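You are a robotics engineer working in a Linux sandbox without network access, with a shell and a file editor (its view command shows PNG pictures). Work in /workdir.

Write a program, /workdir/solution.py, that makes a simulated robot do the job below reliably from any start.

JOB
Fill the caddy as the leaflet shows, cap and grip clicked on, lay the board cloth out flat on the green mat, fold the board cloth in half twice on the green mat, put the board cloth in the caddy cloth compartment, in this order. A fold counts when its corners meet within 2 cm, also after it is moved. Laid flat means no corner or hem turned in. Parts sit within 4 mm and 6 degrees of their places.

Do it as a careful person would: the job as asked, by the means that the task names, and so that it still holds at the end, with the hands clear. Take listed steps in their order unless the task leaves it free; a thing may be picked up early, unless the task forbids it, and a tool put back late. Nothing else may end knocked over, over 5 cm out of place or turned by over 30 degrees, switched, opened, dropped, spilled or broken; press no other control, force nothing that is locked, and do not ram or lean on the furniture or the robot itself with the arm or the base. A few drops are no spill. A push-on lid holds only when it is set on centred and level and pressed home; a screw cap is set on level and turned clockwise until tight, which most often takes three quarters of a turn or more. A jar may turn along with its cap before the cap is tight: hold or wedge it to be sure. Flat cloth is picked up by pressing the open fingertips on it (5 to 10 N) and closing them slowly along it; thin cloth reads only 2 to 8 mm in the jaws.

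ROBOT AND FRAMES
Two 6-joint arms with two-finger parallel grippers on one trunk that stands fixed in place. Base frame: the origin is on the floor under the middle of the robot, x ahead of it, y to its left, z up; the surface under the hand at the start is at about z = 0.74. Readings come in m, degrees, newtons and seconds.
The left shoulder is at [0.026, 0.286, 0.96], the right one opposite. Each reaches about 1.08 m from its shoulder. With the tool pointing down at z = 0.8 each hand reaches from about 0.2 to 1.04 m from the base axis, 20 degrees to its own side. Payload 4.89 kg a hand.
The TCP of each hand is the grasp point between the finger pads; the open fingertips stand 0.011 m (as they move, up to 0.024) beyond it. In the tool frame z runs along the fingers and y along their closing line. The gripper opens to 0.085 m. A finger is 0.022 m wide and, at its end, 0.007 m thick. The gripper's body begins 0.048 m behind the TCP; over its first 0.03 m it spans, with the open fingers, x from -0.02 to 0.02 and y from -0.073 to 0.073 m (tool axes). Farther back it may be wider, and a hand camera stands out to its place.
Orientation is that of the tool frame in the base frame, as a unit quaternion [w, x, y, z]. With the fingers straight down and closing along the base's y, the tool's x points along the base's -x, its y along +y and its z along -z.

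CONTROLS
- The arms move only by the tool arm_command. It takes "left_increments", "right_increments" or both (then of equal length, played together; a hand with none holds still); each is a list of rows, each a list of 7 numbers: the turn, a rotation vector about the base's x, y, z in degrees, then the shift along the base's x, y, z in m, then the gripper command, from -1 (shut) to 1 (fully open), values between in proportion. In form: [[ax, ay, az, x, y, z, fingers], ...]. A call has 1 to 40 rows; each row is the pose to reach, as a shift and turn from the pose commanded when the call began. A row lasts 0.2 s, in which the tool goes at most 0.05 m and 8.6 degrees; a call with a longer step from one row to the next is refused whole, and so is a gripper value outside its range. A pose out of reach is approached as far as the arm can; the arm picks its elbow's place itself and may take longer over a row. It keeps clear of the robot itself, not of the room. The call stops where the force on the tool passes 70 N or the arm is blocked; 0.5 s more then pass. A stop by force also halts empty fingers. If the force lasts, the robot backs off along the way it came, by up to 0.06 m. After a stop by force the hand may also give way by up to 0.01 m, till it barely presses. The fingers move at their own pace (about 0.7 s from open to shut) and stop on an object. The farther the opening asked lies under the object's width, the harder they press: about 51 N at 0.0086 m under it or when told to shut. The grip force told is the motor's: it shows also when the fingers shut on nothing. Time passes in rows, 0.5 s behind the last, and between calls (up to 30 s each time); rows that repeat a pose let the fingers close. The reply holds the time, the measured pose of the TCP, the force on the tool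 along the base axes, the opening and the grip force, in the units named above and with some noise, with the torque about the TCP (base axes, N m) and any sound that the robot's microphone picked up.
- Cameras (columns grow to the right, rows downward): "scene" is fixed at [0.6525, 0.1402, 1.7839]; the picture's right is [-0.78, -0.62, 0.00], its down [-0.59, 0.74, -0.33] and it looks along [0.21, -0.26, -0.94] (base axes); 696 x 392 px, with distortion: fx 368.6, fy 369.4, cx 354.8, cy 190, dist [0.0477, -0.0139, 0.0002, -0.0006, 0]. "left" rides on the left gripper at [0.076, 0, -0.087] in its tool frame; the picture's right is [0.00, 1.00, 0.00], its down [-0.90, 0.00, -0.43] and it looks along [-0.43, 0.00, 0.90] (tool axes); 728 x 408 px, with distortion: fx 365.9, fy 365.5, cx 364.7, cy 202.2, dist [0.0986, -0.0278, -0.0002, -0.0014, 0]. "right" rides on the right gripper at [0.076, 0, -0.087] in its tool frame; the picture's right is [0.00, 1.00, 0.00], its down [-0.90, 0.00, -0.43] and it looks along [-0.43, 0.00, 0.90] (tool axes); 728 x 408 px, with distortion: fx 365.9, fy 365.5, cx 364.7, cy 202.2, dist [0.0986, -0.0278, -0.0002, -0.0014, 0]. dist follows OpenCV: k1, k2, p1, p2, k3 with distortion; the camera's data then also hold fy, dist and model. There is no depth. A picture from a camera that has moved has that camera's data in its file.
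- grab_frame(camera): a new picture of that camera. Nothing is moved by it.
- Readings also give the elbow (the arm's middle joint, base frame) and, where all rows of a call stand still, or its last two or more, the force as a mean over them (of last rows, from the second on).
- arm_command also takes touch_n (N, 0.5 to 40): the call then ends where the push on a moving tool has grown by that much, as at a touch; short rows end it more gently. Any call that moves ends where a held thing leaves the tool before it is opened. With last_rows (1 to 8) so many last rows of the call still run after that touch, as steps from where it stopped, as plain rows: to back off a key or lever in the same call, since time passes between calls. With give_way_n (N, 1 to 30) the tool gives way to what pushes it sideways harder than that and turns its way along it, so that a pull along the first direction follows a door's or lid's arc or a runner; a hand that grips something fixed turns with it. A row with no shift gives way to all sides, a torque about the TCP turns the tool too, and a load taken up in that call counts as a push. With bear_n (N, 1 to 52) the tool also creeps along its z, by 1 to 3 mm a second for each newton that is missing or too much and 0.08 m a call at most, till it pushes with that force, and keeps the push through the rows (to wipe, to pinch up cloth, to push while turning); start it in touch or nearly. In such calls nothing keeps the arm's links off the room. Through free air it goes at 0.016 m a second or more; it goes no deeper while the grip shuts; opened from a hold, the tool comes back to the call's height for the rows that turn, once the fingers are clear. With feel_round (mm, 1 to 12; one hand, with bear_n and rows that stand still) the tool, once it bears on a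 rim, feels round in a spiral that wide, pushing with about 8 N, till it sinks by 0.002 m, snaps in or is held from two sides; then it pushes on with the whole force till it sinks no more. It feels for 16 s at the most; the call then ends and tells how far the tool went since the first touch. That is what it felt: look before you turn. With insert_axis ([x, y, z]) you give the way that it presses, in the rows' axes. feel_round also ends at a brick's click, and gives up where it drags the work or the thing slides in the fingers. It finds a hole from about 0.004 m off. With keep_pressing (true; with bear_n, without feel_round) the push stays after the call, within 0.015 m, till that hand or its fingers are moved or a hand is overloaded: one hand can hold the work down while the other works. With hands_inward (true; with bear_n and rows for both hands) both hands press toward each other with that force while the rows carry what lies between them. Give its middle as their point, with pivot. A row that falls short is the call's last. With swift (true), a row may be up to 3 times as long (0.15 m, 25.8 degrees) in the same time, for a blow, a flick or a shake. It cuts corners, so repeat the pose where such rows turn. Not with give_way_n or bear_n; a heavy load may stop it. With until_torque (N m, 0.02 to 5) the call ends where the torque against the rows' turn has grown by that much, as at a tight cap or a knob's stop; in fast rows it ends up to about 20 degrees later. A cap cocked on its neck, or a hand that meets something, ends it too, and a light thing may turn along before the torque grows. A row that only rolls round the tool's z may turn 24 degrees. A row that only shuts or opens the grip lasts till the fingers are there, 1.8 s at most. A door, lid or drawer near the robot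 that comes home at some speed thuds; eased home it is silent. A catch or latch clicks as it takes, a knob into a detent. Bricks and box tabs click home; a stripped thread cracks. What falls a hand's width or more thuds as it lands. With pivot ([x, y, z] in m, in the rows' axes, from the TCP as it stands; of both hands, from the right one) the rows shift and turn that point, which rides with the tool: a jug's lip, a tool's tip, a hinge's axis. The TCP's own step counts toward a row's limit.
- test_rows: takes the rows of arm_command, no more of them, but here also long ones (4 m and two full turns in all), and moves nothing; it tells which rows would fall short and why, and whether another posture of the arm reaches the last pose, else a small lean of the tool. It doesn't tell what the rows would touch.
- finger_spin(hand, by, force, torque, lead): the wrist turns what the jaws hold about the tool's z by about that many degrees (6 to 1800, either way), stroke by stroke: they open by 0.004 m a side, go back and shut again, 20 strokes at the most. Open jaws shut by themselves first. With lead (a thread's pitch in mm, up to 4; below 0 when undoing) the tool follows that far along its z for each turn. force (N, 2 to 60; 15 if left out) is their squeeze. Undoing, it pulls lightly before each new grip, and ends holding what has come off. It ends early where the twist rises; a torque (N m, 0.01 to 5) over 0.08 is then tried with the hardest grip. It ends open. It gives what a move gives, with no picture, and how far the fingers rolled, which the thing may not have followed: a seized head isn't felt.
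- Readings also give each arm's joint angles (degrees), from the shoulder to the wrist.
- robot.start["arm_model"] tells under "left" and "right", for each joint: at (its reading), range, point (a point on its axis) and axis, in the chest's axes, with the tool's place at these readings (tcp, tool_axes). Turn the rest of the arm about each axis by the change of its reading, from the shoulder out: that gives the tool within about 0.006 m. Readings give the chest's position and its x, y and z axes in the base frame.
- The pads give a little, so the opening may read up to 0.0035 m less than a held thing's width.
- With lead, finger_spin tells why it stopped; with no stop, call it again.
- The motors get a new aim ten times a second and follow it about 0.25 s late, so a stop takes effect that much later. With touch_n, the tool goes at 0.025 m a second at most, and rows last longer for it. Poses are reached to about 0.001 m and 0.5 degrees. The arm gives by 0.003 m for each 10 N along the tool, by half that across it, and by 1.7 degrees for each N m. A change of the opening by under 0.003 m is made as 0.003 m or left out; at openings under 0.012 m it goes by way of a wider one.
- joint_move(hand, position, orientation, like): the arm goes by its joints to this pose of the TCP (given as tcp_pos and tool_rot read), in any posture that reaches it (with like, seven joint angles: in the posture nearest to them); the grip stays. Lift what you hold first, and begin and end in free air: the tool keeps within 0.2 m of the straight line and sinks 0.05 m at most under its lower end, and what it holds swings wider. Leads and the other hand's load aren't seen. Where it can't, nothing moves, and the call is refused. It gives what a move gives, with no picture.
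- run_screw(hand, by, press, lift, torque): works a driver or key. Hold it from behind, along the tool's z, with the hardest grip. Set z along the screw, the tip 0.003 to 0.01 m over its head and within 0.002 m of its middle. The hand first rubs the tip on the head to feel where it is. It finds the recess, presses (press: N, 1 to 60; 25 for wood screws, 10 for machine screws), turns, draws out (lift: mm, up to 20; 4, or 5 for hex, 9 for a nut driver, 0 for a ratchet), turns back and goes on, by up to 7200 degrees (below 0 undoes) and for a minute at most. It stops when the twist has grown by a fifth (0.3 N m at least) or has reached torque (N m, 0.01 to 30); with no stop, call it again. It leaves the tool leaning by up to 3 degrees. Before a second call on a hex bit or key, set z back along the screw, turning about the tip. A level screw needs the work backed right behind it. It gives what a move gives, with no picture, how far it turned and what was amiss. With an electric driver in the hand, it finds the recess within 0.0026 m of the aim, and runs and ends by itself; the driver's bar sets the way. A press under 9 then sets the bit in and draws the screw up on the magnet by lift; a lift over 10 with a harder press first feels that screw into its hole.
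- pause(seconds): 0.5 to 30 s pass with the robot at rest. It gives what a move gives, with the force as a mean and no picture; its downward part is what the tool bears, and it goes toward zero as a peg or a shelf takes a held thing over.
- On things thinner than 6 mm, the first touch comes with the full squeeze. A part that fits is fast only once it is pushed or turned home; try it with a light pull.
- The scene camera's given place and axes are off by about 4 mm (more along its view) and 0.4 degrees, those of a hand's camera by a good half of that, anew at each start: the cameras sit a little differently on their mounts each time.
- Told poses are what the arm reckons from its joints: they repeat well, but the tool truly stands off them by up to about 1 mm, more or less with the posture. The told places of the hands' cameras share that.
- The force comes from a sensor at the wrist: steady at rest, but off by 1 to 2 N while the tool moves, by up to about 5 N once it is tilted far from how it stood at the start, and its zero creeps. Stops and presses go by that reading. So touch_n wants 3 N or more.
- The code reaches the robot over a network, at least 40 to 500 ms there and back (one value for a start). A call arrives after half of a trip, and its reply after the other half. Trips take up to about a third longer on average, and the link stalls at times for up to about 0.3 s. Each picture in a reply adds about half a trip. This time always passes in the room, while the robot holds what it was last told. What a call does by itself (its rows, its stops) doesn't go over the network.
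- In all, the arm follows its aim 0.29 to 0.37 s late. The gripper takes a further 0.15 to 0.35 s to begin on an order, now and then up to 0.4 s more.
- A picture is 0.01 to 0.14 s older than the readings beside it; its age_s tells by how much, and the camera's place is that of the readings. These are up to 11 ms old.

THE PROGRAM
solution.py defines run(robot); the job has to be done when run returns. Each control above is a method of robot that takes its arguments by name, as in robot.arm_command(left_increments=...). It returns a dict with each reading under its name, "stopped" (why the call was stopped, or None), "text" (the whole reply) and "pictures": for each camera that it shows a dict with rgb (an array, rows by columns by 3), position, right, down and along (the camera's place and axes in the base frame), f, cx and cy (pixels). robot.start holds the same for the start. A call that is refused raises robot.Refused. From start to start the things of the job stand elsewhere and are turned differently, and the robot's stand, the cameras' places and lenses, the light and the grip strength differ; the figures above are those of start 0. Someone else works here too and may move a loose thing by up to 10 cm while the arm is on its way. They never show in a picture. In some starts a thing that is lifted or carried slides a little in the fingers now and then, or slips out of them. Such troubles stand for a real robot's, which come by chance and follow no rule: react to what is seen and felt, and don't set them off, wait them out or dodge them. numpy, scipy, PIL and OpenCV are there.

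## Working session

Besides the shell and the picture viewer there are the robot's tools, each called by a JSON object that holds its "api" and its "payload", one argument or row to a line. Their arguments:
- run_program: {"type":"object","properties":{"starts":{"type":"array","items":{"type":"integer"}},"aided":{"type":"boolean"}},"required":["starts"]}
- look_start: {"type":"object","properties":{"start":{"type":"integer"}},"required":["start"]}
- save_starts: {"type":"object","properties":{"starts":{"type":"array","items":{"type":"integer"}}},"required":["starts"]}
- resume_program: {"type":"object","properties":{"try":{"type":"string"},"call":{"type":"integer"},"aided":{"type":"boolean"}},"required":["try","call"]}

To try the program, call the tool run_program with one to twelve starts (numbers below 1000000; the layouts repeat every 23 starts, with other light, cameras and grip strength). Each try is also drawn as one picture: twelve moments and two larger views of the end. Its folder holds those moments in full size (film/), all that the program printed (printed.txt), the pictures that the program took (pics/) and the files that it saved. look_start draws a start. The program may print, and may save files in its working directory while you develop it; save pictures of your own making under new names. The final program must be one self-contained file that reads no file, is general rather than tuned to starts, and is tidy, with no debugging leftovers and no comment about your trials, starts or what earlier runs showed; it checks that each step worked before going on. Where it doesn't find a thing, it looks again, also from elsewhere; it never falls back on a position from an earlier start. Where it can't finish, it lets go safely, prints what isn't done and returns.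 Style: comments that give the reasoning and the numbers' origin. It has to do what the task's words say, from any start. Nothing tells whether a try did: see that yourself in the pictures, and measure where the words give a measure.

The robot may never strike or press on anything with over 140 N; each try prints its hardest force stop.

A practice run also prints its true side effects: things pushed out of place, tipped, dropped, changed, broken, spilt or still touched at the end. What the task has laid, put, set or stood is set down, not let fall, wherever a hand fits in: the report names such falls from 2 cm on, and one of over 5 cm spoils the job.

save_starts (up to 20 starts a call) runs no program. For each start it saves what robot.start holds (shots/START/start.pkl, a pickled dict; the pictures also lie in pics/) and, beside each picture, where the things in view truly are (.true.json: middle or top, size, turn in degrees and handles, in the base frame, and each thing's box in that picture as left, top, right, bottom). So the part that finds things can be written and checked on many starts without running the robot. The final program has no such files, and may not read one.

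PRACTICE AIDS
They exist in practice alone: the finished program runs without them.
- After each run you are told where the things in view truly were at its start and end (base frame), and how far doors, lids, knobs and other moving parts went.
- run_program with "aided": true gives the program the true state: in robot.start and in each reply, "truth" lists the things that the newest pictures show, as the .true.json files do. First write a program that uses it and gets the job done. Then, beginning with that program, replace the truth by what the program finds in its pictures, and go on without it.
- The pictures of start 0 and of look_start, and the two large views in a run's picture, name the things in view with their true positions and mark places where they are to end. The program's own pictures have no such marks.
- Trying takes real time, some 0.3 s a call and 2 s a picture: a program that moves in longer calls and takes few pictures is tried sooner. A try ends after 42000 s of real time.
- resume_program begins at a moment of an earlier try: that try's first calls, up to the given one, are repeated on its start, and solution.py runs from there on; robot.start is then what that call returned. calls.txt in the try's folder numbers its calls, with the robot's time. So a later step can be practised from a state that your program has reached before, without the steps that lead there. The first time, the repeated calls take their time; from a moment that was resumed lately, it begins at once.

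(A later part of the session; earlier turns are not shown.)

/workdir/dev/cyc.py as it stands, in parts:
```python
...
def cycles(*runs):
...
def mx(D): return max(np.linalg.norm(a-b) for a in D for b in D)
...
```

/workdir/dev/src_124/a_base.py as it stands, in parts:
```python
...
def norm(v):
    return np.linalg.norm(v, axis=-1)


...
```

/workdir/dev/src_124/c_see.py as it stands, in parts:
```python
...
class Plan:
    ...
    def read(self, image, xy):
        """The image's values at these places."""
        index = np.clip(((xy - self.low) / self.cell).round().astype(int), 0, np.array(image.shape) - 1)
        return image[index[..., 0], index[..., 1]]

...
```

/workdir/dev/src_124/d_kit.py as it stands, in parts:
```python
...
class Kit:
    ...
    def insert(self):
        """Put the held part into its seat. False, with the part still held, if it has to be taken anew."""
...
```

```bash
cd /workdir && cat > dev/cy3.py <<'E'
import sys; sys.path.insert(0,'/workdir/dev')
from cyc import *
for c in cycles(*sys.argv[1:]):
    if 'FOLD2' not in c: continue
    print(c['id'][4:],c['t'],*c['P'].values(),c.get('g_scooped'),c.get('end','')[:3])
    for i,(k,D) in enumerate(c.get('all',[])):
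        if k in ('FOLD2','edge','STOWED'):
            m=D[1:3].mean(0); m[2]=742 if k!='STOWED' else 744
            E=D-m
            if k=='STOWED': E[:,0]*=-1
            e=c.get('ests',{}).get(i)
            print('  %s'%k[0],'|'.join('%d,%d,%d'%tuple(q) for q in E.round()),'=%d'%round(mx(D)),'' if e is None else 'e%d %d,%d %d,%d'%(e[0],*e[1][:2],*e[2]))
E
python3 dev/cy3.py 125
```

```text
166 549 0.046 [7.3] ACC
  F -7,1,1|-1,3,2|1,-3,5|-3,4,8 =10 e14 -5,1 154,152
  e -2,3,1|0,2,3|0,-2,6|-4,4,8 =8 e7 -6,2 149,150
  S -7,8,12|1,4,6|-1,-4,2|-9,2,1 =17 e23 -7,6 157,157
167 525 None SPO
  F -8,0,1|-2,6,2|2,-6,4|-6,-2,13 =14 e25 -5,-9 155,159
167 1797 0.046 [8.0] ACC
  F -9,-2,2|0,-4,1|0,4,3|-8,0,7 =11 e15 -10,-5 157,151
  e -4,2,3|1,-2,3|-1,2,6|-10,0,9 =13 e13 -12,-4 151,148
  e -12,4,3|0,-2,1|0,2,3|0,-2,8 =13 e12 -1,-4 152,146
  S -4,4,6|2,2,6|-2,-2,2|-12,2,1 =15 e12 -7,1 154,150
168 683 None SPO
  F -8,7,1|-1,5,1|1,-5,2|-3,-1,7 =15 e26 -4,-7 156,158
168 1164 0.046 [2.9] ACC
  F -6,0,1|-2,0,2|2,0,4|-2,2,4 =9 e12 -6,2 153,151
  e -2,2,1|0,-1,2|0,1,3|-5,2,5 =7 e7 0,1 148,147
  S -4,0,6|0,0,4|0,0,3|-12,5,1 =14 e19 0,-5 154,153
169 660 0.036 [3.2] ACC
  F -10,4,1|0,3,5|0,-3,6|-4,1,6 =13 e22 1,1 155,153
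  e -5,8,1|0,4,5|0,-4,7|-5,0,7 =14 e16 -6,-10 151,156
  S -8,10,8|1,4,3|-1,-4,1|-14,4,1 =16 e19 -9,2 157,155
169 1655 0.046 [6.8] SPO
  F -10,2,1|0,-1,7|0,1,10|-6,3,20 =20 e18 -6,1 153,150
  e -6,3,5|0,-1,6|0,1,8|-9,3,18 =16 e21 -9,3 150,149
  e -16,14,3|-1,0,4|1,0,5|-8,2,14 =22 e17 -11,-13 154,156
  e -22,14,5|-2,0,2|2,0,3|2,0,11 =28 e28 -22,2 151,157
170 802 None SPO
  F -4,20,2|2,20,4|-2,-20,5|-6,-18,9 =41 
170 1161 None SPO
  F -69,166,4|13,28,1|-13,-28,16|-69,172,4 =208 
171 608 None SPO
  F -54,116,1|-14,40,1|14,-40,1|-52,112,2 =170 
171 1437 0.036 [4.7] SPO
  F -8,5,1|-3,4,2|3,-4,3|-5,1,4 =14 e15 -8,1 156,152
  F -9,6,1|-4,5,2|4,-5,2|-1,-5,5 =17 e15 -6,-9 154,153
  e -7,6,1|-3,6,1|3,-6,3|-5,-6,6 =16 e16 -9,-13 154,155
  e -12,6,1|-6,6,1|6,-6,1|2,-8,4 =21 e18 0,-8 152,154
  S -4,6,9|-2,4,6|2,-4,4|-4,-6,2 =13 e26 1,2 152,160
172 567 0.046 [2.0] ACC
  F -6,1,1|0,2,3|0,-2,3|-4,3,5 =8 e10 -6,1 153,150
  e -4,6,1|0,3,2|0,-3,4|-8,-2,6 =10 e12 -11,-10 151,151
  e -10,5,1|-2,2,1|2,-2,2|-4,1,4 =14 e15 1,0 153,148
  S -2,0,6|1,1,5|-1,-1,3|-11,4,1 =13 e19 1,1 154,151
172 1171 0.036 [2.4] SPO
  F -12,5,1|-2,3,1|2,-3,1|-4,-4,8 =15 e11 -9,-8 154,150
  e -8,8,2|-1,4,1|1,-4,3|-6,-6,9 =16 e15 -8,-14 152,154
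  e -13,2,1|-3,0,1|3,0,1|-5,2,7 =16 e11 -10,3 154,147
  e -24,7,4|-6,2,1|6,-2,1|-2,-1,7 =31 e14 -8,2 156,149
  S -12,7,5|0,6,6|0,-6,5|-12,1,1 =18 e30 -10,4 161,159
172 1737 0.036 [8.0] ACC
  F -8,-5,1|-2,-3,1|2,3,8|-6,-3,12 =15 e15 -8,-6 156,152
  e -4,0,1|0,-2,1|0,2,7|-8,-4,14 =15 e13 -10,-7 149,147
  e -16,-2,1|0,-2,1|0,2,7|-6,-3,12 =18 e10 -7,-5 150,146
  e -18,-4,1|-4,-4,1|4,4,6|0,-2,11 =24 e11 0,1 151,149
  S -6,2,13|0,-2,13|0,2,5|-4,0,2 =12 e15 -8,2 154,153
173 530 0.036 [6.8] ACC
  F -7,-2,1|-1,-1,2|1,1,6|-6,4,11 =12 e10 -7,3 153,150
  e -4,0,1|0,0,3|0,0,6|-6,2,11 =11 e10 -8,2 150,149
  e -12,4,1|-2,0,1|2,0,6|-2,0,11 =15 e15 -4,-5 151,147
  S -7,6,10|0,2,4|0,-2,2|-13,4,1 =14 e19 -7,5 157,153
173 1384 0.046 [2.8] ACC
  F -10,0,1|-2,6,3|2,-6,3|-6,0,7 =13 e16 -5,-5 154,153
  e -8,11,1|0,9,5|0,-9,3|-8,-5,10 =22 e26 -7,-17 149,161
  e -9,6,1|-1,4,1|1,-4,1|-4,4,8 =15 e12 -4,-4 153,150
  S -5,-2,15|0,2,6|0,-2,4|-12,4,1 =17 e12 -7,-9 152,151
174 564 0.046 [7.6] ACC
  F -8,-2,1|-2,1,3|2,-1,6|-2,-6,9 =11 e13 -7,-8 155,150
  e -4,1,1|-2,1,3|2,-1,6|-4,-6,9 =11 e10 -6,-8 150,147
  S -2,2,12|0,2,4|0,-2,2|-10,-1,1 =13 e21 1,1 155,153
174 1781 None SPO
  F -10,-2,1|-2,-3,1|2,3,9|-18,2,17 =24 e25 -24,3 159,152
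  F -14,0,1|-6,0,1|6,0,8|-10,-2,21 =21 e27 2,2 159,149
177 681 0.036 [4.7] ACC
  F -6,-2,1|0,-1,2|0,1,4|-6,-1,6 =8 e16 -8,1 157,152
  e -4,2,1|0,0,2|0,0,4|-8,-1,6 =9 e10 -9,0 150,146
  e -10,6,1|0,0,1|0,0,4|-4,-2,6 =13 e19 0,-4 151,149
  S -2,5,5|1,3,4|-1,-3,2|-8,-2,1 =11 e18 1,1 153,154
177 1425 0.046 [3.2] ACC
  F -4,-8,1|1,2,1|-1,-2,12|-4,-2,11 =13 e10 -8,-6 153,150
  e -6,-4,1|2,3,2|-2,-3,14|-12,-10,10 =20 e19 -14,-14 151,153
  e -8,-4,1|0,2,2|0,-2,12|-4,-4,11 =13 e13 -1,-8 150,153
  S -1,-8,8|1,2,5|-1,-2,1|-10,-2,1 =13 e19 0,-10 152,155
178 668 None SPO
  F -16,8,1|-2,-2,3|2,2,4|-24,7,8 =27 e28 -27,-3 159,145
  F -20,10,1|-6,0,1|6,0,1|-12,2,9 =27 e20 -18,-8 162,147
  F -32,16,1|-6,0,1|6,0,1|-10,4,8 =41 e26 -18,-12 167,150
178 1212 0.036 [3.2] ACC
  F -10,1,2|0,1,4|0,-1,5|-6,4,9 =12 e12 -6,4 154,149
  e -8,7,3|0,3,4|0,-3,6|-6,1,9 =13 e8 -5,-6 151,145
  S -4,2,5|0,4,2|0,-4,2|-10,0,1 =12 e19 1,0 153,154
187 501 0.036 [3.6] SPO
  F -7,0,1|-1,-2,1|1,2,2|-17,6,4 =19 e20 -19,6 157,153
  F -16,7,1|-4,-1,1|4,1,3|-12,6,5 =21 e19 -16,7 163,149
  F -22,12,2|-6,1,1|6,-1,2|-6,3,5 =32 e23 -13,-7 162,155
  e -18,9,1|-4,0,1|4,0,1|-16,2,7 =25 e22 -21,-8 157,152
  e -28,14,1|-6,2,1|6,-2,1|-10,2,6 =37 e22 -17,-9 162,156
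  e -34,17,3|-10,3,1|10,-3,1|-4,2,3 =48 e48 -43,2 163,161
187 1722 0.036 [6.0] SPO
  F -10,-1,1|-2,-2,1|2,2,2|-8,5,9 =13 e18 -11,3 159,153
  e -7,2,1|-1,-1,2|1,1,3|-11,3,11 =15 e15 -13,4 153,147
  e -16,7,1|-2,0,1|2,0,1|-6,2,9 =20 e11 -10,-5 156,145
  e -29,14,1|-3,0,1|3,0,1|-5,2,10 =35 e25 -10,-10 157,150
```

```bash
cd /workdir && for s in 166 167 170 171; do echo "== $s"; awk '/^FLAT/{buf="";on=1} on{ if ($0 ~ /^(FLAT|FOLD1|FOLD2|LOST|  strip|  line|  ridge|  regrip|  seen|  pinched|   !)/) buf=buf "\n" substr($0,1,170)} /^(SPOILT)/{ if (on && buf !~ /FOLD2 [0-9]/) print buf; on=0} /^ACCEPTED/{on=0}' runs/125_start$s/log.txt | sed -E 's/quad \[\[.*\]\] //; s/\(.left., \[[^]]*\],//; s/\(.right., \[[^]]*\],//'; done
```

```text
== 166

FLAT 1282
  pinched [ 0.0023),  0.0023)]
  seen area 0.0420 sides [269 142 316 150] missing [ 5 10 18  3]
FOLD1 [0.006 0.01 ]

FLAT 1410
  pinched [ 0.002),  0.0023)]
  seen area 0.0431 sides [293 146 304 144] missing [ 5  2  4 11]
FOLD1 [0.009 0.015]

FLAT 1536
  pinched [ 0.0023),  0.0023)]
  seen area 0.0423 sides [290 139 304 146] missing [0 0 9 6]
FOLD1 [0.006 0.009]

FLAT 1662
  pinched [ 0.0023),  0.0023)]
  seen area 0.0429 sides [294 147 304 142] missing [ 3  1  5 10]
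FOLD1 [0.011 0.013]
== 167

FLAT 1666
  pinched [ 0.0021),  0.0029)]
  seen area 0.0428 sides [290 145 301 145] missing [0 1 8 5]
FOLD1 [0.008 0.008]
== 170

FLAT 524
  pinched [ 0.002),  0.002)]
  seen area 0.0433 sides [298 145 300 145] missing [1 3 9 2]
FOLD1 [0.01  0.029]

FLAT 679
  pinched [ 0.0023),  0.002)]
  seen area 0.0417 sides [295 145 298 136] missing [2 1 5 3]
FOLD1 [0.007 0.011]

FLAT 802
  pinched [ 0.002),  0.002)]
  seen area 0.0431 sides [292 144 298 148] missing [1 2 4 3]
FOLD1 [0.003 0.004]
  line 0.0010 1.0000 0.049383998
  strip [0.8415 0.0106] 0.0035
  line 0.0065 1.0000 0.18702763
  strip [0.842  0.0106] 0.0070
  pinched [ 0.0023)]
  ridge 0.0023
  regrip 0.0036 [0.01 0.61 0.81]
  pinched [ 0.0032)]
  seen area 0.0233 sides [163 171 161 115] missing [ 7  9 13 12]
FOLD2 gross

FLAT 1161
  pinched [ 0.0023),  0.0023)]
  seen area 0.0432 sides [292 147 301 145] missing [1 1 7 5]
FOLD1 [0.004 0.005]
  line 0.0250 0.4800 0.022425532
  strip [0.839  0.0118] 0.0000
  line 0.0135 0.1600 0.020745695
  strip [0.8365 0.0117] 0.0000
  line 0.0065 1.0000 0.23686975
  strip [0.834  0.0117] 0.0040
  pinched [ 0.0016)]
  ridge 0.0016
  regrip 0.0023 [-0.65  0.82  1.13]
  pinched [ 0.002)]
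  seen area 0.0292 sides [263 230 144 131] missing [ 8 94  5  2]
  seen area 0.0292 sides [262 230 144 131] missing [ 7 93  4  1]
FOLD2 gross
== 171

FLAT 608
  pinched [ 0.0021),  0.0021)]
  seen area 0.0438 sides [296 148 301 147] missing [1 1 4 4]
FOLD1 [0.004 0.005]
  line 0.0235 0.3600 0.015152931
  strip [0.8385 0.1067] 0.0000
  line 0.0040 1.0000 0.14377707
  strip [0.839  0.1067] 0.0045
  pinched [ 0.0016)]
  ridge 0.0016
  regrip 0.0021 [-0.01 -0.33 -0.17]
  pinched [ 0.0016)]
  seen area 0.0305 sides [247 214 164 151] missing [ 9 64  5 19]
  seen area 0.0306 sides [273 229 123 143] missing [16 78  6  7]
FOLD2 gross

FLAT 939
  pinched [ 0.0023),  0.0023)]
  seen area 0.0437 sides [296 147 298 148] missing [1 1 3 5]
FOLD1 [0.002 0.002]
  line 0.0175 0.1600 0.016650021
  strip [0.8395 0.1067] 0.0000
  line 0.0060 1.0000 0.28788865
  strip [0.84   0.1067] 0.0065
  pinched [ 0.0023)]
  ridge 0.0023
  regrip 0.0036 [ 0.31  0.05 -0.71]
  pinched [ 0.0016)]
LOST [0.0036, 0.0008] None

FLAT 1305
  pinched [ 0.0023),  0.0021)]
  seen area 0.0436 sides [297 145 302 146] missing [ 1  1  4 10]
FOLD1 [0.01  0.029]
```

```bash
cd /workdir && ls runs | sed 's/_start.*//' | uniq -c | awk '$1>3{printf "%s(%s) ",$2,$1}'; python3 - <<'E'
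import sys; sys.path.insert(0,'/workdir/dev')
from cyc import *
import glob,collections
runs=[r for r,n in collections.Counter(d.split('/')[-1].split('_')[0] for d in glob.glob('/workdir/runs/*')).items() if n>3 and int(r)>=85]
print()
rows=[]
for c in cycles(*sorted(runs)):
    if len(c.get('g_ridge',[]))==2:
        rows.append((c['g_ridge'][1],c['g_ridge'][0],c['strips'][-1],round(mx([D for k,D in c['all'] if k=='FOLD2'][0])) if 'FOLD2' in c else -1,c['id'][:3]))
for r in sorted(rows): print('%.1f %.1f s%d %d'%r[:4],end=' | ')
E
```

```text
006(4) 007(12) 008(9) 009(5) 010(4) 042(11) 043(4) 044(12) 069(6) 070(6) 072(8) 073(8) 074(6) 076(6) 077(12) 078(12) 079(10) 080(12) 085(12) 086(12) 091(12) 093(12) 100(12) 101(12) 125(12) 
0.0 0.0 s4 -1 | 0.8 0.0 s8 -1 | 1.9 0.0 s4 13 | 2.1 1.6 s4 170 | 2.3 1.6 s4 208 | 2.6 1.9 s6 208 | 2.8 1.8 s4 19 | 2.8 1.8 s7 23 | 3.2 0.0 s5 34 | 3.2 1.2 s6 8 | 3.2 1.5 s4 35 | 3.2 1.6 s4 25 | 3.2 2.0 s7 35 | 3.2 2.1 s4 27 | 3.2 2.4 s8 110 | 3.2 2.4 s10 15 | 3.5 2.0 s4 13 | 3.5 2.0 s5 39 | 3.5 2.1 s4 14 | 3.5 2.3 s4 9 | 3.5 2.3 s4 11 | 3.5 2.3 s5 12 | 3.5 2.3 s6 10 | 3.5 2.3 s7 26 | 3.5 2.4 s6 22 | 3.5 2.5 s4 11 | 3.5 2.5 s6 23 | 3.5 2.6 s4 23 | 3.5 2.7 s4 8 | 3.5 2.7 s8 11 | 3.5 2.9 s8 15 | 3.5 4.4 s6 24 | 3.5 5.2 s8 -1 | 3.6 2.0 s5 60 | 3.6 2.3 s4 12 | 3.6 2.3 s5 14 | 3.6 2.3 s6 -1 | 3.6 2.3 s6 13 | 3.6 2.3 s7 41 | 3.6 2.3 s8 18 | 3.6 2.4 s4 8 | 3.6 2.4 s4 13 | 3.6 2.4 s4 17 | 3.6 2.4 s4 20 | 3.6 2.4 s5 14 | 3.6 2.4 s6 13 | 3.6 2.4 s6 17 | 3.6 2.4 s6 20 | 3.6 2.4 s6 20 | 3.6 2.4 s6 26 | 3.6 2.4 s10 19 | 3.6 2.5 s6 9 | 3.6 2.5 s6 11 | 3.6 2.7 s6 15 | 3.6 2.8 s4 8 | 3.6 2.8 s7 24 | 3.6 2.9 s8 25 | 3.6 4.4 s4 13 | 3.6 4.4 s6 13 | 3.6 4.5 s4 50 | 3.6 5.6 s8 36 | 3.7 1.5 s4 -1 | 3.7 2.2 s6 23 | 3.7 2.2 s6 32 | 3.7 2.3 s6 10 | 3.7 2.3 s8 41 | 3.7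 2.4 s8 10 | 3.7 2.5 s6 10 | 3.8 2.4 s5 13 | 3.8 3.8 s4 11 | 3.9 2.5 s4 11 | 3.9 2.5 s5 12 | 3.9 2.8 s5 17 | 3.9 2.8 s8 -1 | 3.9 4.4 s4 17 | 3.9 4.7 s4 13 | 4.0 2.4 s4 12 | 4.0 2.4 s5 13 | 4.0 2.4 s6 12 | 4.0 2.4 s7 15 | 4.0 2.5 s4 15 | 4.0 2.6 s6 10 | 4.0 3.2 s6 9 | 4.0 3.6 s5 11 | 4.0 4.4 s6 14 | 4.1 2.0 s5 25 | 4.1 2.4 s4 33 | 4.1 2.7 s6 10 | 4.1 3.2 s7 30 | 4.1 6.8 s6 14 | 4.2 1.9 s6 28 | 4.2 2.3 s4 12 | 4.3 5.6 s5 31 | 4.6 1.5 s5 23 | 4.7 4.4 s4 11 | 5.5 3.2 s6 12 | 5.7 2.3 s4 13 | 5.7 4.7 s8 12 | 5.9 2.4 s6 10 | 6.1 2.3 s5 13 | 6.4 1.6 s6 17 | 6.4 2.3 s8 21 | 6.5 2.4 s5 19 | 6.8 5.6 s7 19 | 7.3 2.4 s6 10 | 
```

```bash
cd /workdir && cat dev/tags.sh; cat dev/pics.py | head -30; cat > dev/tops.py <<'E'
import sys,glob,re,cv2,numpy as np
run,tag=sys.argv[1:3]; ims=[]
for d in sorted(glob.glob('/workdir/runs/%s_start*'%run)):
    L=open(d+'/log.txt').read().split('\n'); prev=None
    for i,l in enumerate(L):
        if l.startswith('  pic'): n=int(l.split()[1][1:4])
        if l.startswith('FLAT'): prev=None
        if l.startswith('TRUE '+tag) and prev is None:
            prev=1
            im=cv2.imread(d+'/t%03d.png'%n)
            q=[x for x in L[:i] if x.startswith('  seen')][-1]
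            m=(im[...,2].astype(int)-im[...,0]>70)&(im[...,2]>im[...,1]+25); m[:150]=0; m[450:]=0; m[:,:150]=0; m[:,450:]=0
            ys,xs=np.nonzero(m); cy,cx=(int(np.median(ys)),int(np.median(xs))) if len(ys) else (300,300)
            c=im[cy-115:cy+115,cx-115:cx+115].copy()
            cv2.putText(c,d[-3:]+' '+l.split()[-1][:-1],(3,14),0,0.5,(255,255,255),1); ims.append(c)
w=6
while len(ims)%w: ims.append(ims[0]*0)
cv2.imwrite('/workdir/dev/a.png',np.vstack([np.hstack(ims[k:k+w]) for k in range(0,len(ims),w)]))
E
python3 dev/tops.py 125 STOWED && cp dev/a.png dev/b.png && python3 dev/tops.py 125 FOLD2
```

```text
#!/bin/bash
# tags.sh run tag tag ...
r=$1; shift; n=""
for t in "$@"; do n="$n $(awk -v t="TRUE $t " '/^  pic/{p=$2} index($0,t)==1{print substr(p,2,3)+0}' /workdir/runs/$r/log.txt | tr '\n' ' ')"; done
echo $n; python3 /workdir/dev/pics.py $r 3 480 $n
import sys,cv2,glob,numpy as np
# pics.py run_start cols width n n n...
d,n,w=sys.argv[1],int(sys.argv[2]),int(sys.argv[3]); ims=[]
for k in sys.argv[4:]:
    if '_start' in k: d=k; continue
    f=glob.glob('/workdir/runs/%s/v%03d_*.png'%(d,int(k)))[0]; im=cv2.resize(cv2.imread(f),(w,w*408//728),interpolation=cv2.INTER_AREA)
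    cv2.putText(im,k,(3,14),0,0.5,(255,255,0),1); ims.append(im)
while len(ims)%n: ims.append(ims[0]*0)
cv2.imwrite('/workdir/dev/a.png',np.vstack([np.hstack(ims[k:k+n]) for k in range(0,len(ims),n)]))
```

View /workdir/dev/a.png

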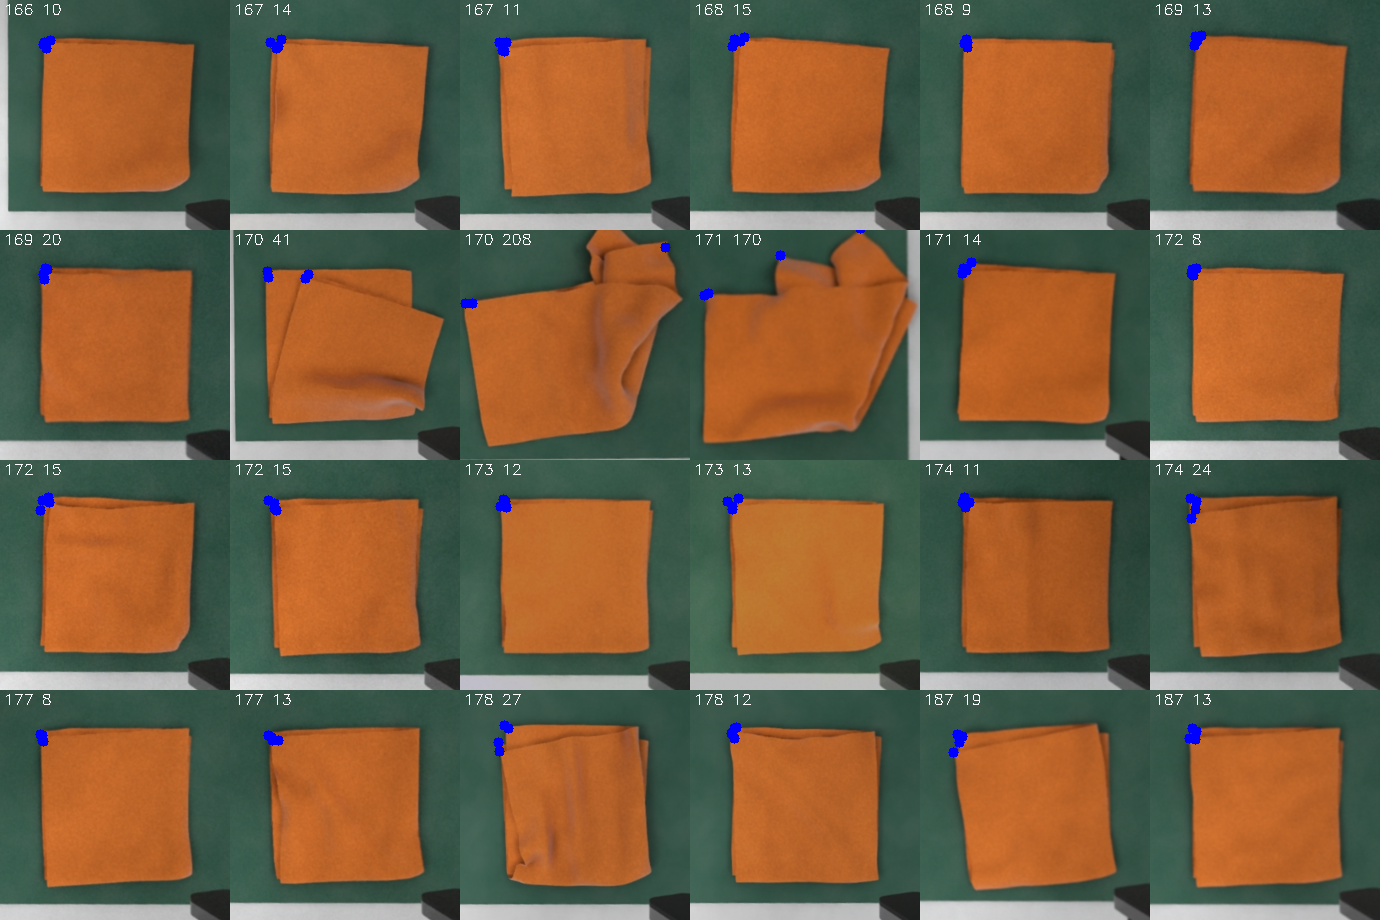

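View /workdir/dev/b.png

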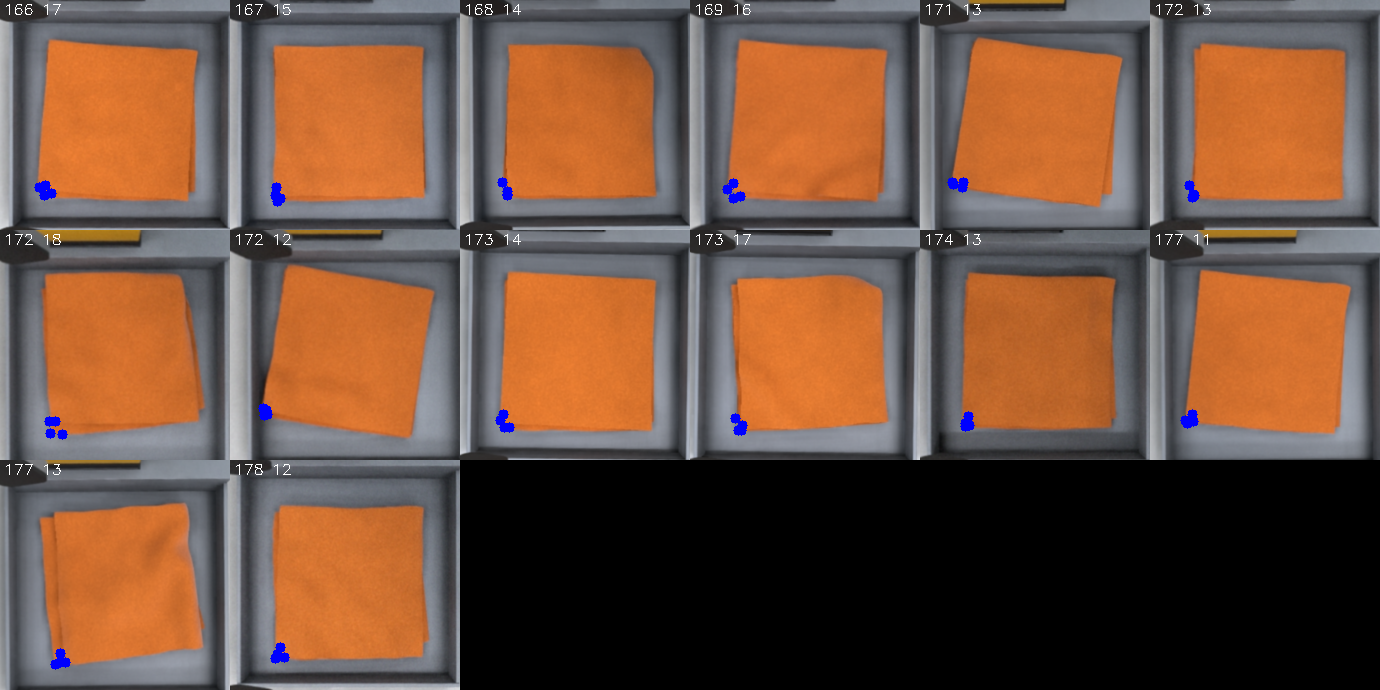

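```bash
cd /workdir && cat > dev/est.py <<'E'
import sys; sys.path.insert(0,'/workdir/dev')
from cyc import *
def data(*runs):
    rows=[]
    for c in cycles(*runs):
        seen=set()
        for i,(k,D) in enumerate(c.get('all',[])):
            e=c.get('ests',{}).get(i)
            if k in ('FOLD2','edge','STOWED') and e and len(e[2])==2:
                rows.append(dict(id=c['id'],k=k,D=D,true=mx(D),off=np.array(e[1]),depth=e[2][0],width=e[2][1],est=e[0],first=k not in seen)); seen.add(k)
    return rows
if __name__=='__main__':
    rows=data(*sys.argv[1:])
    for k in ('FOLD2','edge','STOWED'):
        print(k)
        print(' | '.join('%d: %d,%d,%d %d,%d'%(round(r['true']),*r['off'],r['depth']-150,r['width']-150) for r in sorted(rows,key=lambda r:r['true']) if r['k']==k and r['first']))
E
python3 dev/est.py 091 093 100 101 125
```

```text
FOLD2
8: -6,1,0 3,0 | 8: 1,1,0 3,3 | 8: -8,1,1 7,2 | 8: -7,1,1 2,-2 | 9: -6,2,2 3,1 | 9: -7,3,2 4,-1 | 9: -8,2,1 5,1 | 10: -5,1,1 4,2 | 10: 1,-9,4 3,7 | 10: -8,2,1 6,1 | 10: -5,4,2 3,-1 | 10: -8,2,2 3,1 | 10: -6,-5,4 3,2 | 10: -12,3,4 6,-3 | 10: -7,6,5 4,2 | 11: -8,6,2 5,0 | 11: 1,3,4 4,0 | 11: -10,-5,1 7,1 | 11: -8,-8,4 4,1 | 11: 1,-10,2 5,-3 | 11: -7,-8,4 5,0 | 11: -6,7,3 3,-2 | 11: -9,3,2 4,1 | 12: -8,1,3 2,0 | 12: -6,3,4 6,-3 | 12: -9,7,4 3,0 | 12: -6,4,4 4,-1 | 12: -7,3,5 3,0 | 12: -6,5,5 4,0 | 12: -7,-2,5 5,-4 | 12: -9,-10,2 4,3 | 13: -7,3,4 2,-1 | 13: -5,-5,4 4,3 | 13: -7,2,1 6,6 | 13: -11,3,4 9,3 | 13: -9,-7,2 4,0 | 13: -8,2,2 3,3 | 13: -6,1,4 3,0 | 13: 6,-9,0 1,3 | 13: -10,2,1 6,1 | 13: -8,1,2 4,0 | 13: 1,1,0 5,3 | 13: -8,-6,3 3,0 | 14: -3,4,12 3,1 | 14: -6,1,1 4,1 | 14: -5,-9,6 5,9 | 14: -7,6,5 3,4 | 14: -8,1,2 6,2 | 15: -8,-6,6 6,2 | 15: -8,-6,4 4,2 | 15: -4,-7,3 6,8 | 15: -9,-8,3 4,0 | 15: -16,-2,3 6,1 | 17: -4,-6,4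 3,-6 | 17: -5,-6,6 3,5 | 17: -5,5,17 4,-1 | 17: 9,-4,1 5,-1 | 17: -6,4,3 5,0 | 18: -7,7,5 4,1 | 19: -19,6,1 12,0 | 19: 4,2,5 7,4 | 19: -19,6,4 7,3 | 19: 0,-4,5 4,4 | 20: 12,-1,3 4,-2 | 20: -6,1,15 3,0 | 20: -6,-4,10 6,-1 | 21: -12,1,2 8,-1 | 22: -5,3,3 2,7 | 23: -3,4,5 4,2 | 23: -3,-15,4 6,7 | 23: -24,2,2 6,6 | 23: -23,2,1 6,1 | 23: 1,-7,3 3,0 | 24: 1,3,5 10,20 | 24: -24,3,6 9,2 | 25: -8,13,16 4,0 | 25: -5,1,1 7,20 | 25: -27,7,2 8,-1 | 26: -6,5,8 4,0 | 26: 1,2,1 3,1 | 27: -27,-3,1 9,-5 | 28: -24,4,2 7,5 | 30: 0,0,5 2,-2 | 31: -7,5,10 2,-2 | 32: -10,1,13 5,3 | 33: -15,-23,5 6,21 | 34: -9,8,1 8,-6 | 35: -12,5,6 7,-1 | 35: -6,3,2 3,-1 | 36: -7,-1,14 6,0 | 39: -26,10,6 15,1 | 50: 0,4,16 4,1 | 60: -17,9,1 9,-6 | 110: -16,15,1 12,-1
edge
5: 0,1,1 -2,-4 | 5: 1,1,1 -3,2 | 7: 0,1,1 -2,-3 | 8: -6,2,1 -1,0 | 9: -9,0,1 0,-4 | 9: 1,1,1 -1,1 | 10: -11,-10,2 1,1 | 10: -9,2,3 -2,-1 | 11: -8,2,3 0,-1 | 11: -6,-8,5 0,-3 | 13: -12,-4,3 1,-2 | 13: -5,-6,5 1,-5 | 14: -6,-10,3 1,6 | 15: -13,4,4 3,-3 | 15: -16,1,1 1,-2 | 15: -10,-7,6 -1,-3 | 16: -9,3,17 0,-1 | 16: -9,-13,3 4,5 | 16: -8,-14,5 2,4 | 16: -15,1,1 6,-2 | 17: -12,5,2 7,2 | 17: -16,0,3 3,3 | 17: -13,-9,2 8,8 | 19: -19,3,3 -2,-1 | 19: -16,5,4 -1,3 | 20: -12,2,6 10,0 | 20: -14,-14,4 1,3 | 20: -15,2,3 8,0 | 22: -7,-17,5 -1,11 | 23: -17,10,6 -4,8 | 25: -18,3,3 4,3 | 25: -21,-8,3 7,2 | 26: -8,2,2 -1,10 | 27: 1,1,2 -2,0 | 29: -31,1,1 0,-4 | 31: -28,8,4 0,6 | 33: -31,5,3 2,0 | 35: -36,3,1 10,1 | 36: -36,5,3 0,2 | 39: -31,1,1 8,13 | 43: -28,1,0 4,18 | 45: -26,1,0 1,20
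STOWED
10: 2,2,3 -1,2 | 11: 1,1,2 3,4 | 12: -8,2,7 4,3 | 12: 1,0,1 3,4 | 13: 0,-10,4 2,5 | 13: 1,1,2 4,1 | 13: 1,2,4 2,10 | 13: 1,1,1 5,3 | 14: 0,-5,1 4,3 | 14: -7,5,6 7,3 | 15: -7,1,3 4,0 | 16: -9,2,3 7,2 | 16: -9,2,4 7,5 | 17: -7,6,7 7,7 | 17: -7,-9,6 2,1 | 17: 2,-12,5 3,5 | 17: -7,-5,4 4,4 | 18: -8,1,7 12,4 | 18: -7,1,2 4,3 | 18: 10,-8,4 7,2 | 18: -10,5,2 10,4 | 18: -12,1,3 11,2 | 18: -12,8,5 10,4 | 18: -10,4,5 11,9 | 19: 2,-5,7 5,4 | 19: 0,2,0 3,-1 | 20: -12,-8,4 12,6 | 20: -10,2,3 8,9 | 20: -19,6,3 10,5 | 20: -9,-8,14 5,3 | 21: -21,4,6 4,2 | 23: -18,-8,6 8,3 | 23: -7,3,4 2,1 | 23: -19,14,4 13,8 | 24: -16,19,1 9,9 | 26: -14,-7,2 13,4 | 27: -17,16,5 10,5 | 27: 12,-22,9 12,6 | 27: -15,6,13 12,10 | 29: -14,10,2 13,3 | 33: -18,10,13 16,2 | 34: 2,1,2 3,1 | 36: -14,8,19 8,2 | 37: -8,3,6 2,-1 | 37: -10,8,5 8,4 | 42: -18,-1,3 20,7 | 43: -18,7,1 1,1 | 48: -11,-3,25 2,3 | 48: -12,-3,6 18,10 | 78: -10,13,3 8,7 | 82: -6,22,8 8,5 | 99: -27,24,2 25,0
```

```bash
cd /workdir && python3 - <<'E'
import sys; sys.path.insert(0,'/workdir/dev')
from est import *
import collections
rows=data('091','093','100','101','125')
print(collections.Counter((r['id'][:3],r['k']) for r in rows if r['first']))
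for r in rows:
    if r['first'] and r['true']>18.4 and np.linalg.norm(r['off'])<17 and r['depth']<161 and r['width']<161:
        D=r['D']; m=D[1:3].mean(0); m[2]=742; E=D-m
        if r['k']=='STOWED': E[:,0]*=-1
        print(r['id'],r['k'][0],round(r['true']),'|'.join('%d,%d,%d'%tuple(q) for q in E.round()),r['off'],r['depth'],r['width'])
E
```

```text
Counter({('091', 'FOLD2'): 21, ('125', 'FOLD2'): 21, ('093', 'FOLD2'): 18, ('101', 'FOLD2'): 18, ('125', 'edge'): 17, ('100', 'FOLD2'): 16, ('091', 'STOWED'): 14, ('125', 'STOWED'): 14, ('100', 'edge'): 13, ('093', 'STOWED'): 12, ('101', 'edge'): 12, ('101', 'STOWED'): 10, ('100', 'STOWED'): 2})
091_100 S 23 22,-2,3|0,0,3|0,0,5|6,2,12 [-7  3  4] 152 151
091_101 F 34 -31,-9,1|-1,-3,3|1,3,2|-8,8,2 [-9  8  1] 158 144
091_102 F 36 -1,7,1|-6,-16,3|6,16,15|-1,9,24 [-7 -1 14] 156 150
091_90 F 19 -12,-1,5|-4,6,8|4,-6,13|-4,1,15 [4 2 5] 157 154
091_97 F 35 -35,0,1|0,0,1|0,0,2|-9,4,14 [-12   5   6] 157 149
093_108 F 26 -24,-9,8|0,1,9|0,-1,11|-4,-1,17 [-6  5  8] 154 150
093_109 S 37 28,7,3|8,2,13|-8,-2,7|2,5,14 [-10   8   5] 158 154
093_111 F 20 -10,4,1|-2,-2,6|2,2,9|-8,0,20 [12 -1  3] 154 148
093_114 S 37 35,5,3|1,2,3|-1,-2,3|8,0,10 [-8  3  6] 152 149
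093_114 F 20 -8,-3,1|0,-5,1|0,5,8|-6,-1,20 [-6 -4 10] 156 149
093_117 S 19 -2,3,3|-5,6,5|5,-6,16|-6,7,16 [0 2 0] 153 149
093_117 S 34 24,-9,5|0,3,4|0,-3,16|-4,2,21 [2 1 2] 153 151
093_126 F 31 2,4,2|10,10,3|-10,-10,19|6,8,22 [-7  5 10] 152 148
093_128 F 35 -30,-15,1|2,-5,1|-2,5,1|-4,2,11 [-6  3  2] 153 149
093_128 S 78 66,-38,4|2,-2,3|-2,2,4|10,14,9 [-10  13   3] 158 157
100_135 F 22 -8,-2,1|0,-6,1|0,6,1|-4,14,9 [-5  3  3] 152 157
100_135 e 26 -5,-4,1|0,-8,1|0,8,1|-7,16,8 [-8  2  2] 149 160
100_137 F 23 -16,8,11|0,6,12|0,-6,8|-4,-2,10 [ -3 -15   4] 156 157
100_140 F 23 -10,-16,1|0,-4,1|0,4,1|-4,6,3 [-3  4  5] 154 152
100_143 S 19 -3,2,8|1,-2,7|-1,2,4|-13,10,3 [ 2 -5  7] 155 154
100_143 F 30 -24,-16,1|0,2,1|0,-2,2|-2,-1,5 [0 0 5] 152 148
100_144 F 50 -22,-34,1|-2,-1,1|2,1,1|2,7,18 [ 0  4 16] 154 151
100_145 F 23 -9,-20,1|-1,2,1|1,-2,2|-1,-4,6 [ 1 -7  3] 153 150
100_145 F 32 -23,-21,1|0,-1,1|0,1,2|-8,-1,17 [-10   1  13] 155 153
101_157 F 19 -15,8,1|-1,2,2|1,-2,3|-1,-2,10 [ 0 -4  5] 154 154
101_157 e 20 -10,10,1|0,2,2|0,-2,3|-12,10,13 [-15   2   3] 158 150
101_158 F 21 -19,8,1|0,0,2|0,0,4|-13,8,5 [-12   1   2] 158 149
101_158 e 20 -14,12,1|0,0,3|0,0,5|-15,13,5 [-12   2   6] 160 150
101_158 F 26 -6,-2,1|2,-2,3|-2,2,3|-6,-4,27 [1 2 1] 153 151
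101_158 e 27 0,-2,1|2,-2,3|-2,2,4|-2,-6,27 [1 1 2] 148 150
101_163 S 20 -12,12,7|0,4,9|0,-4,6|-10,0,3 [-10   2   3] 158 159
125_169 F 20 -10,2,1|0,-1,7|0,1,10|-6,3,20 [-6  1 15] 153 150
```

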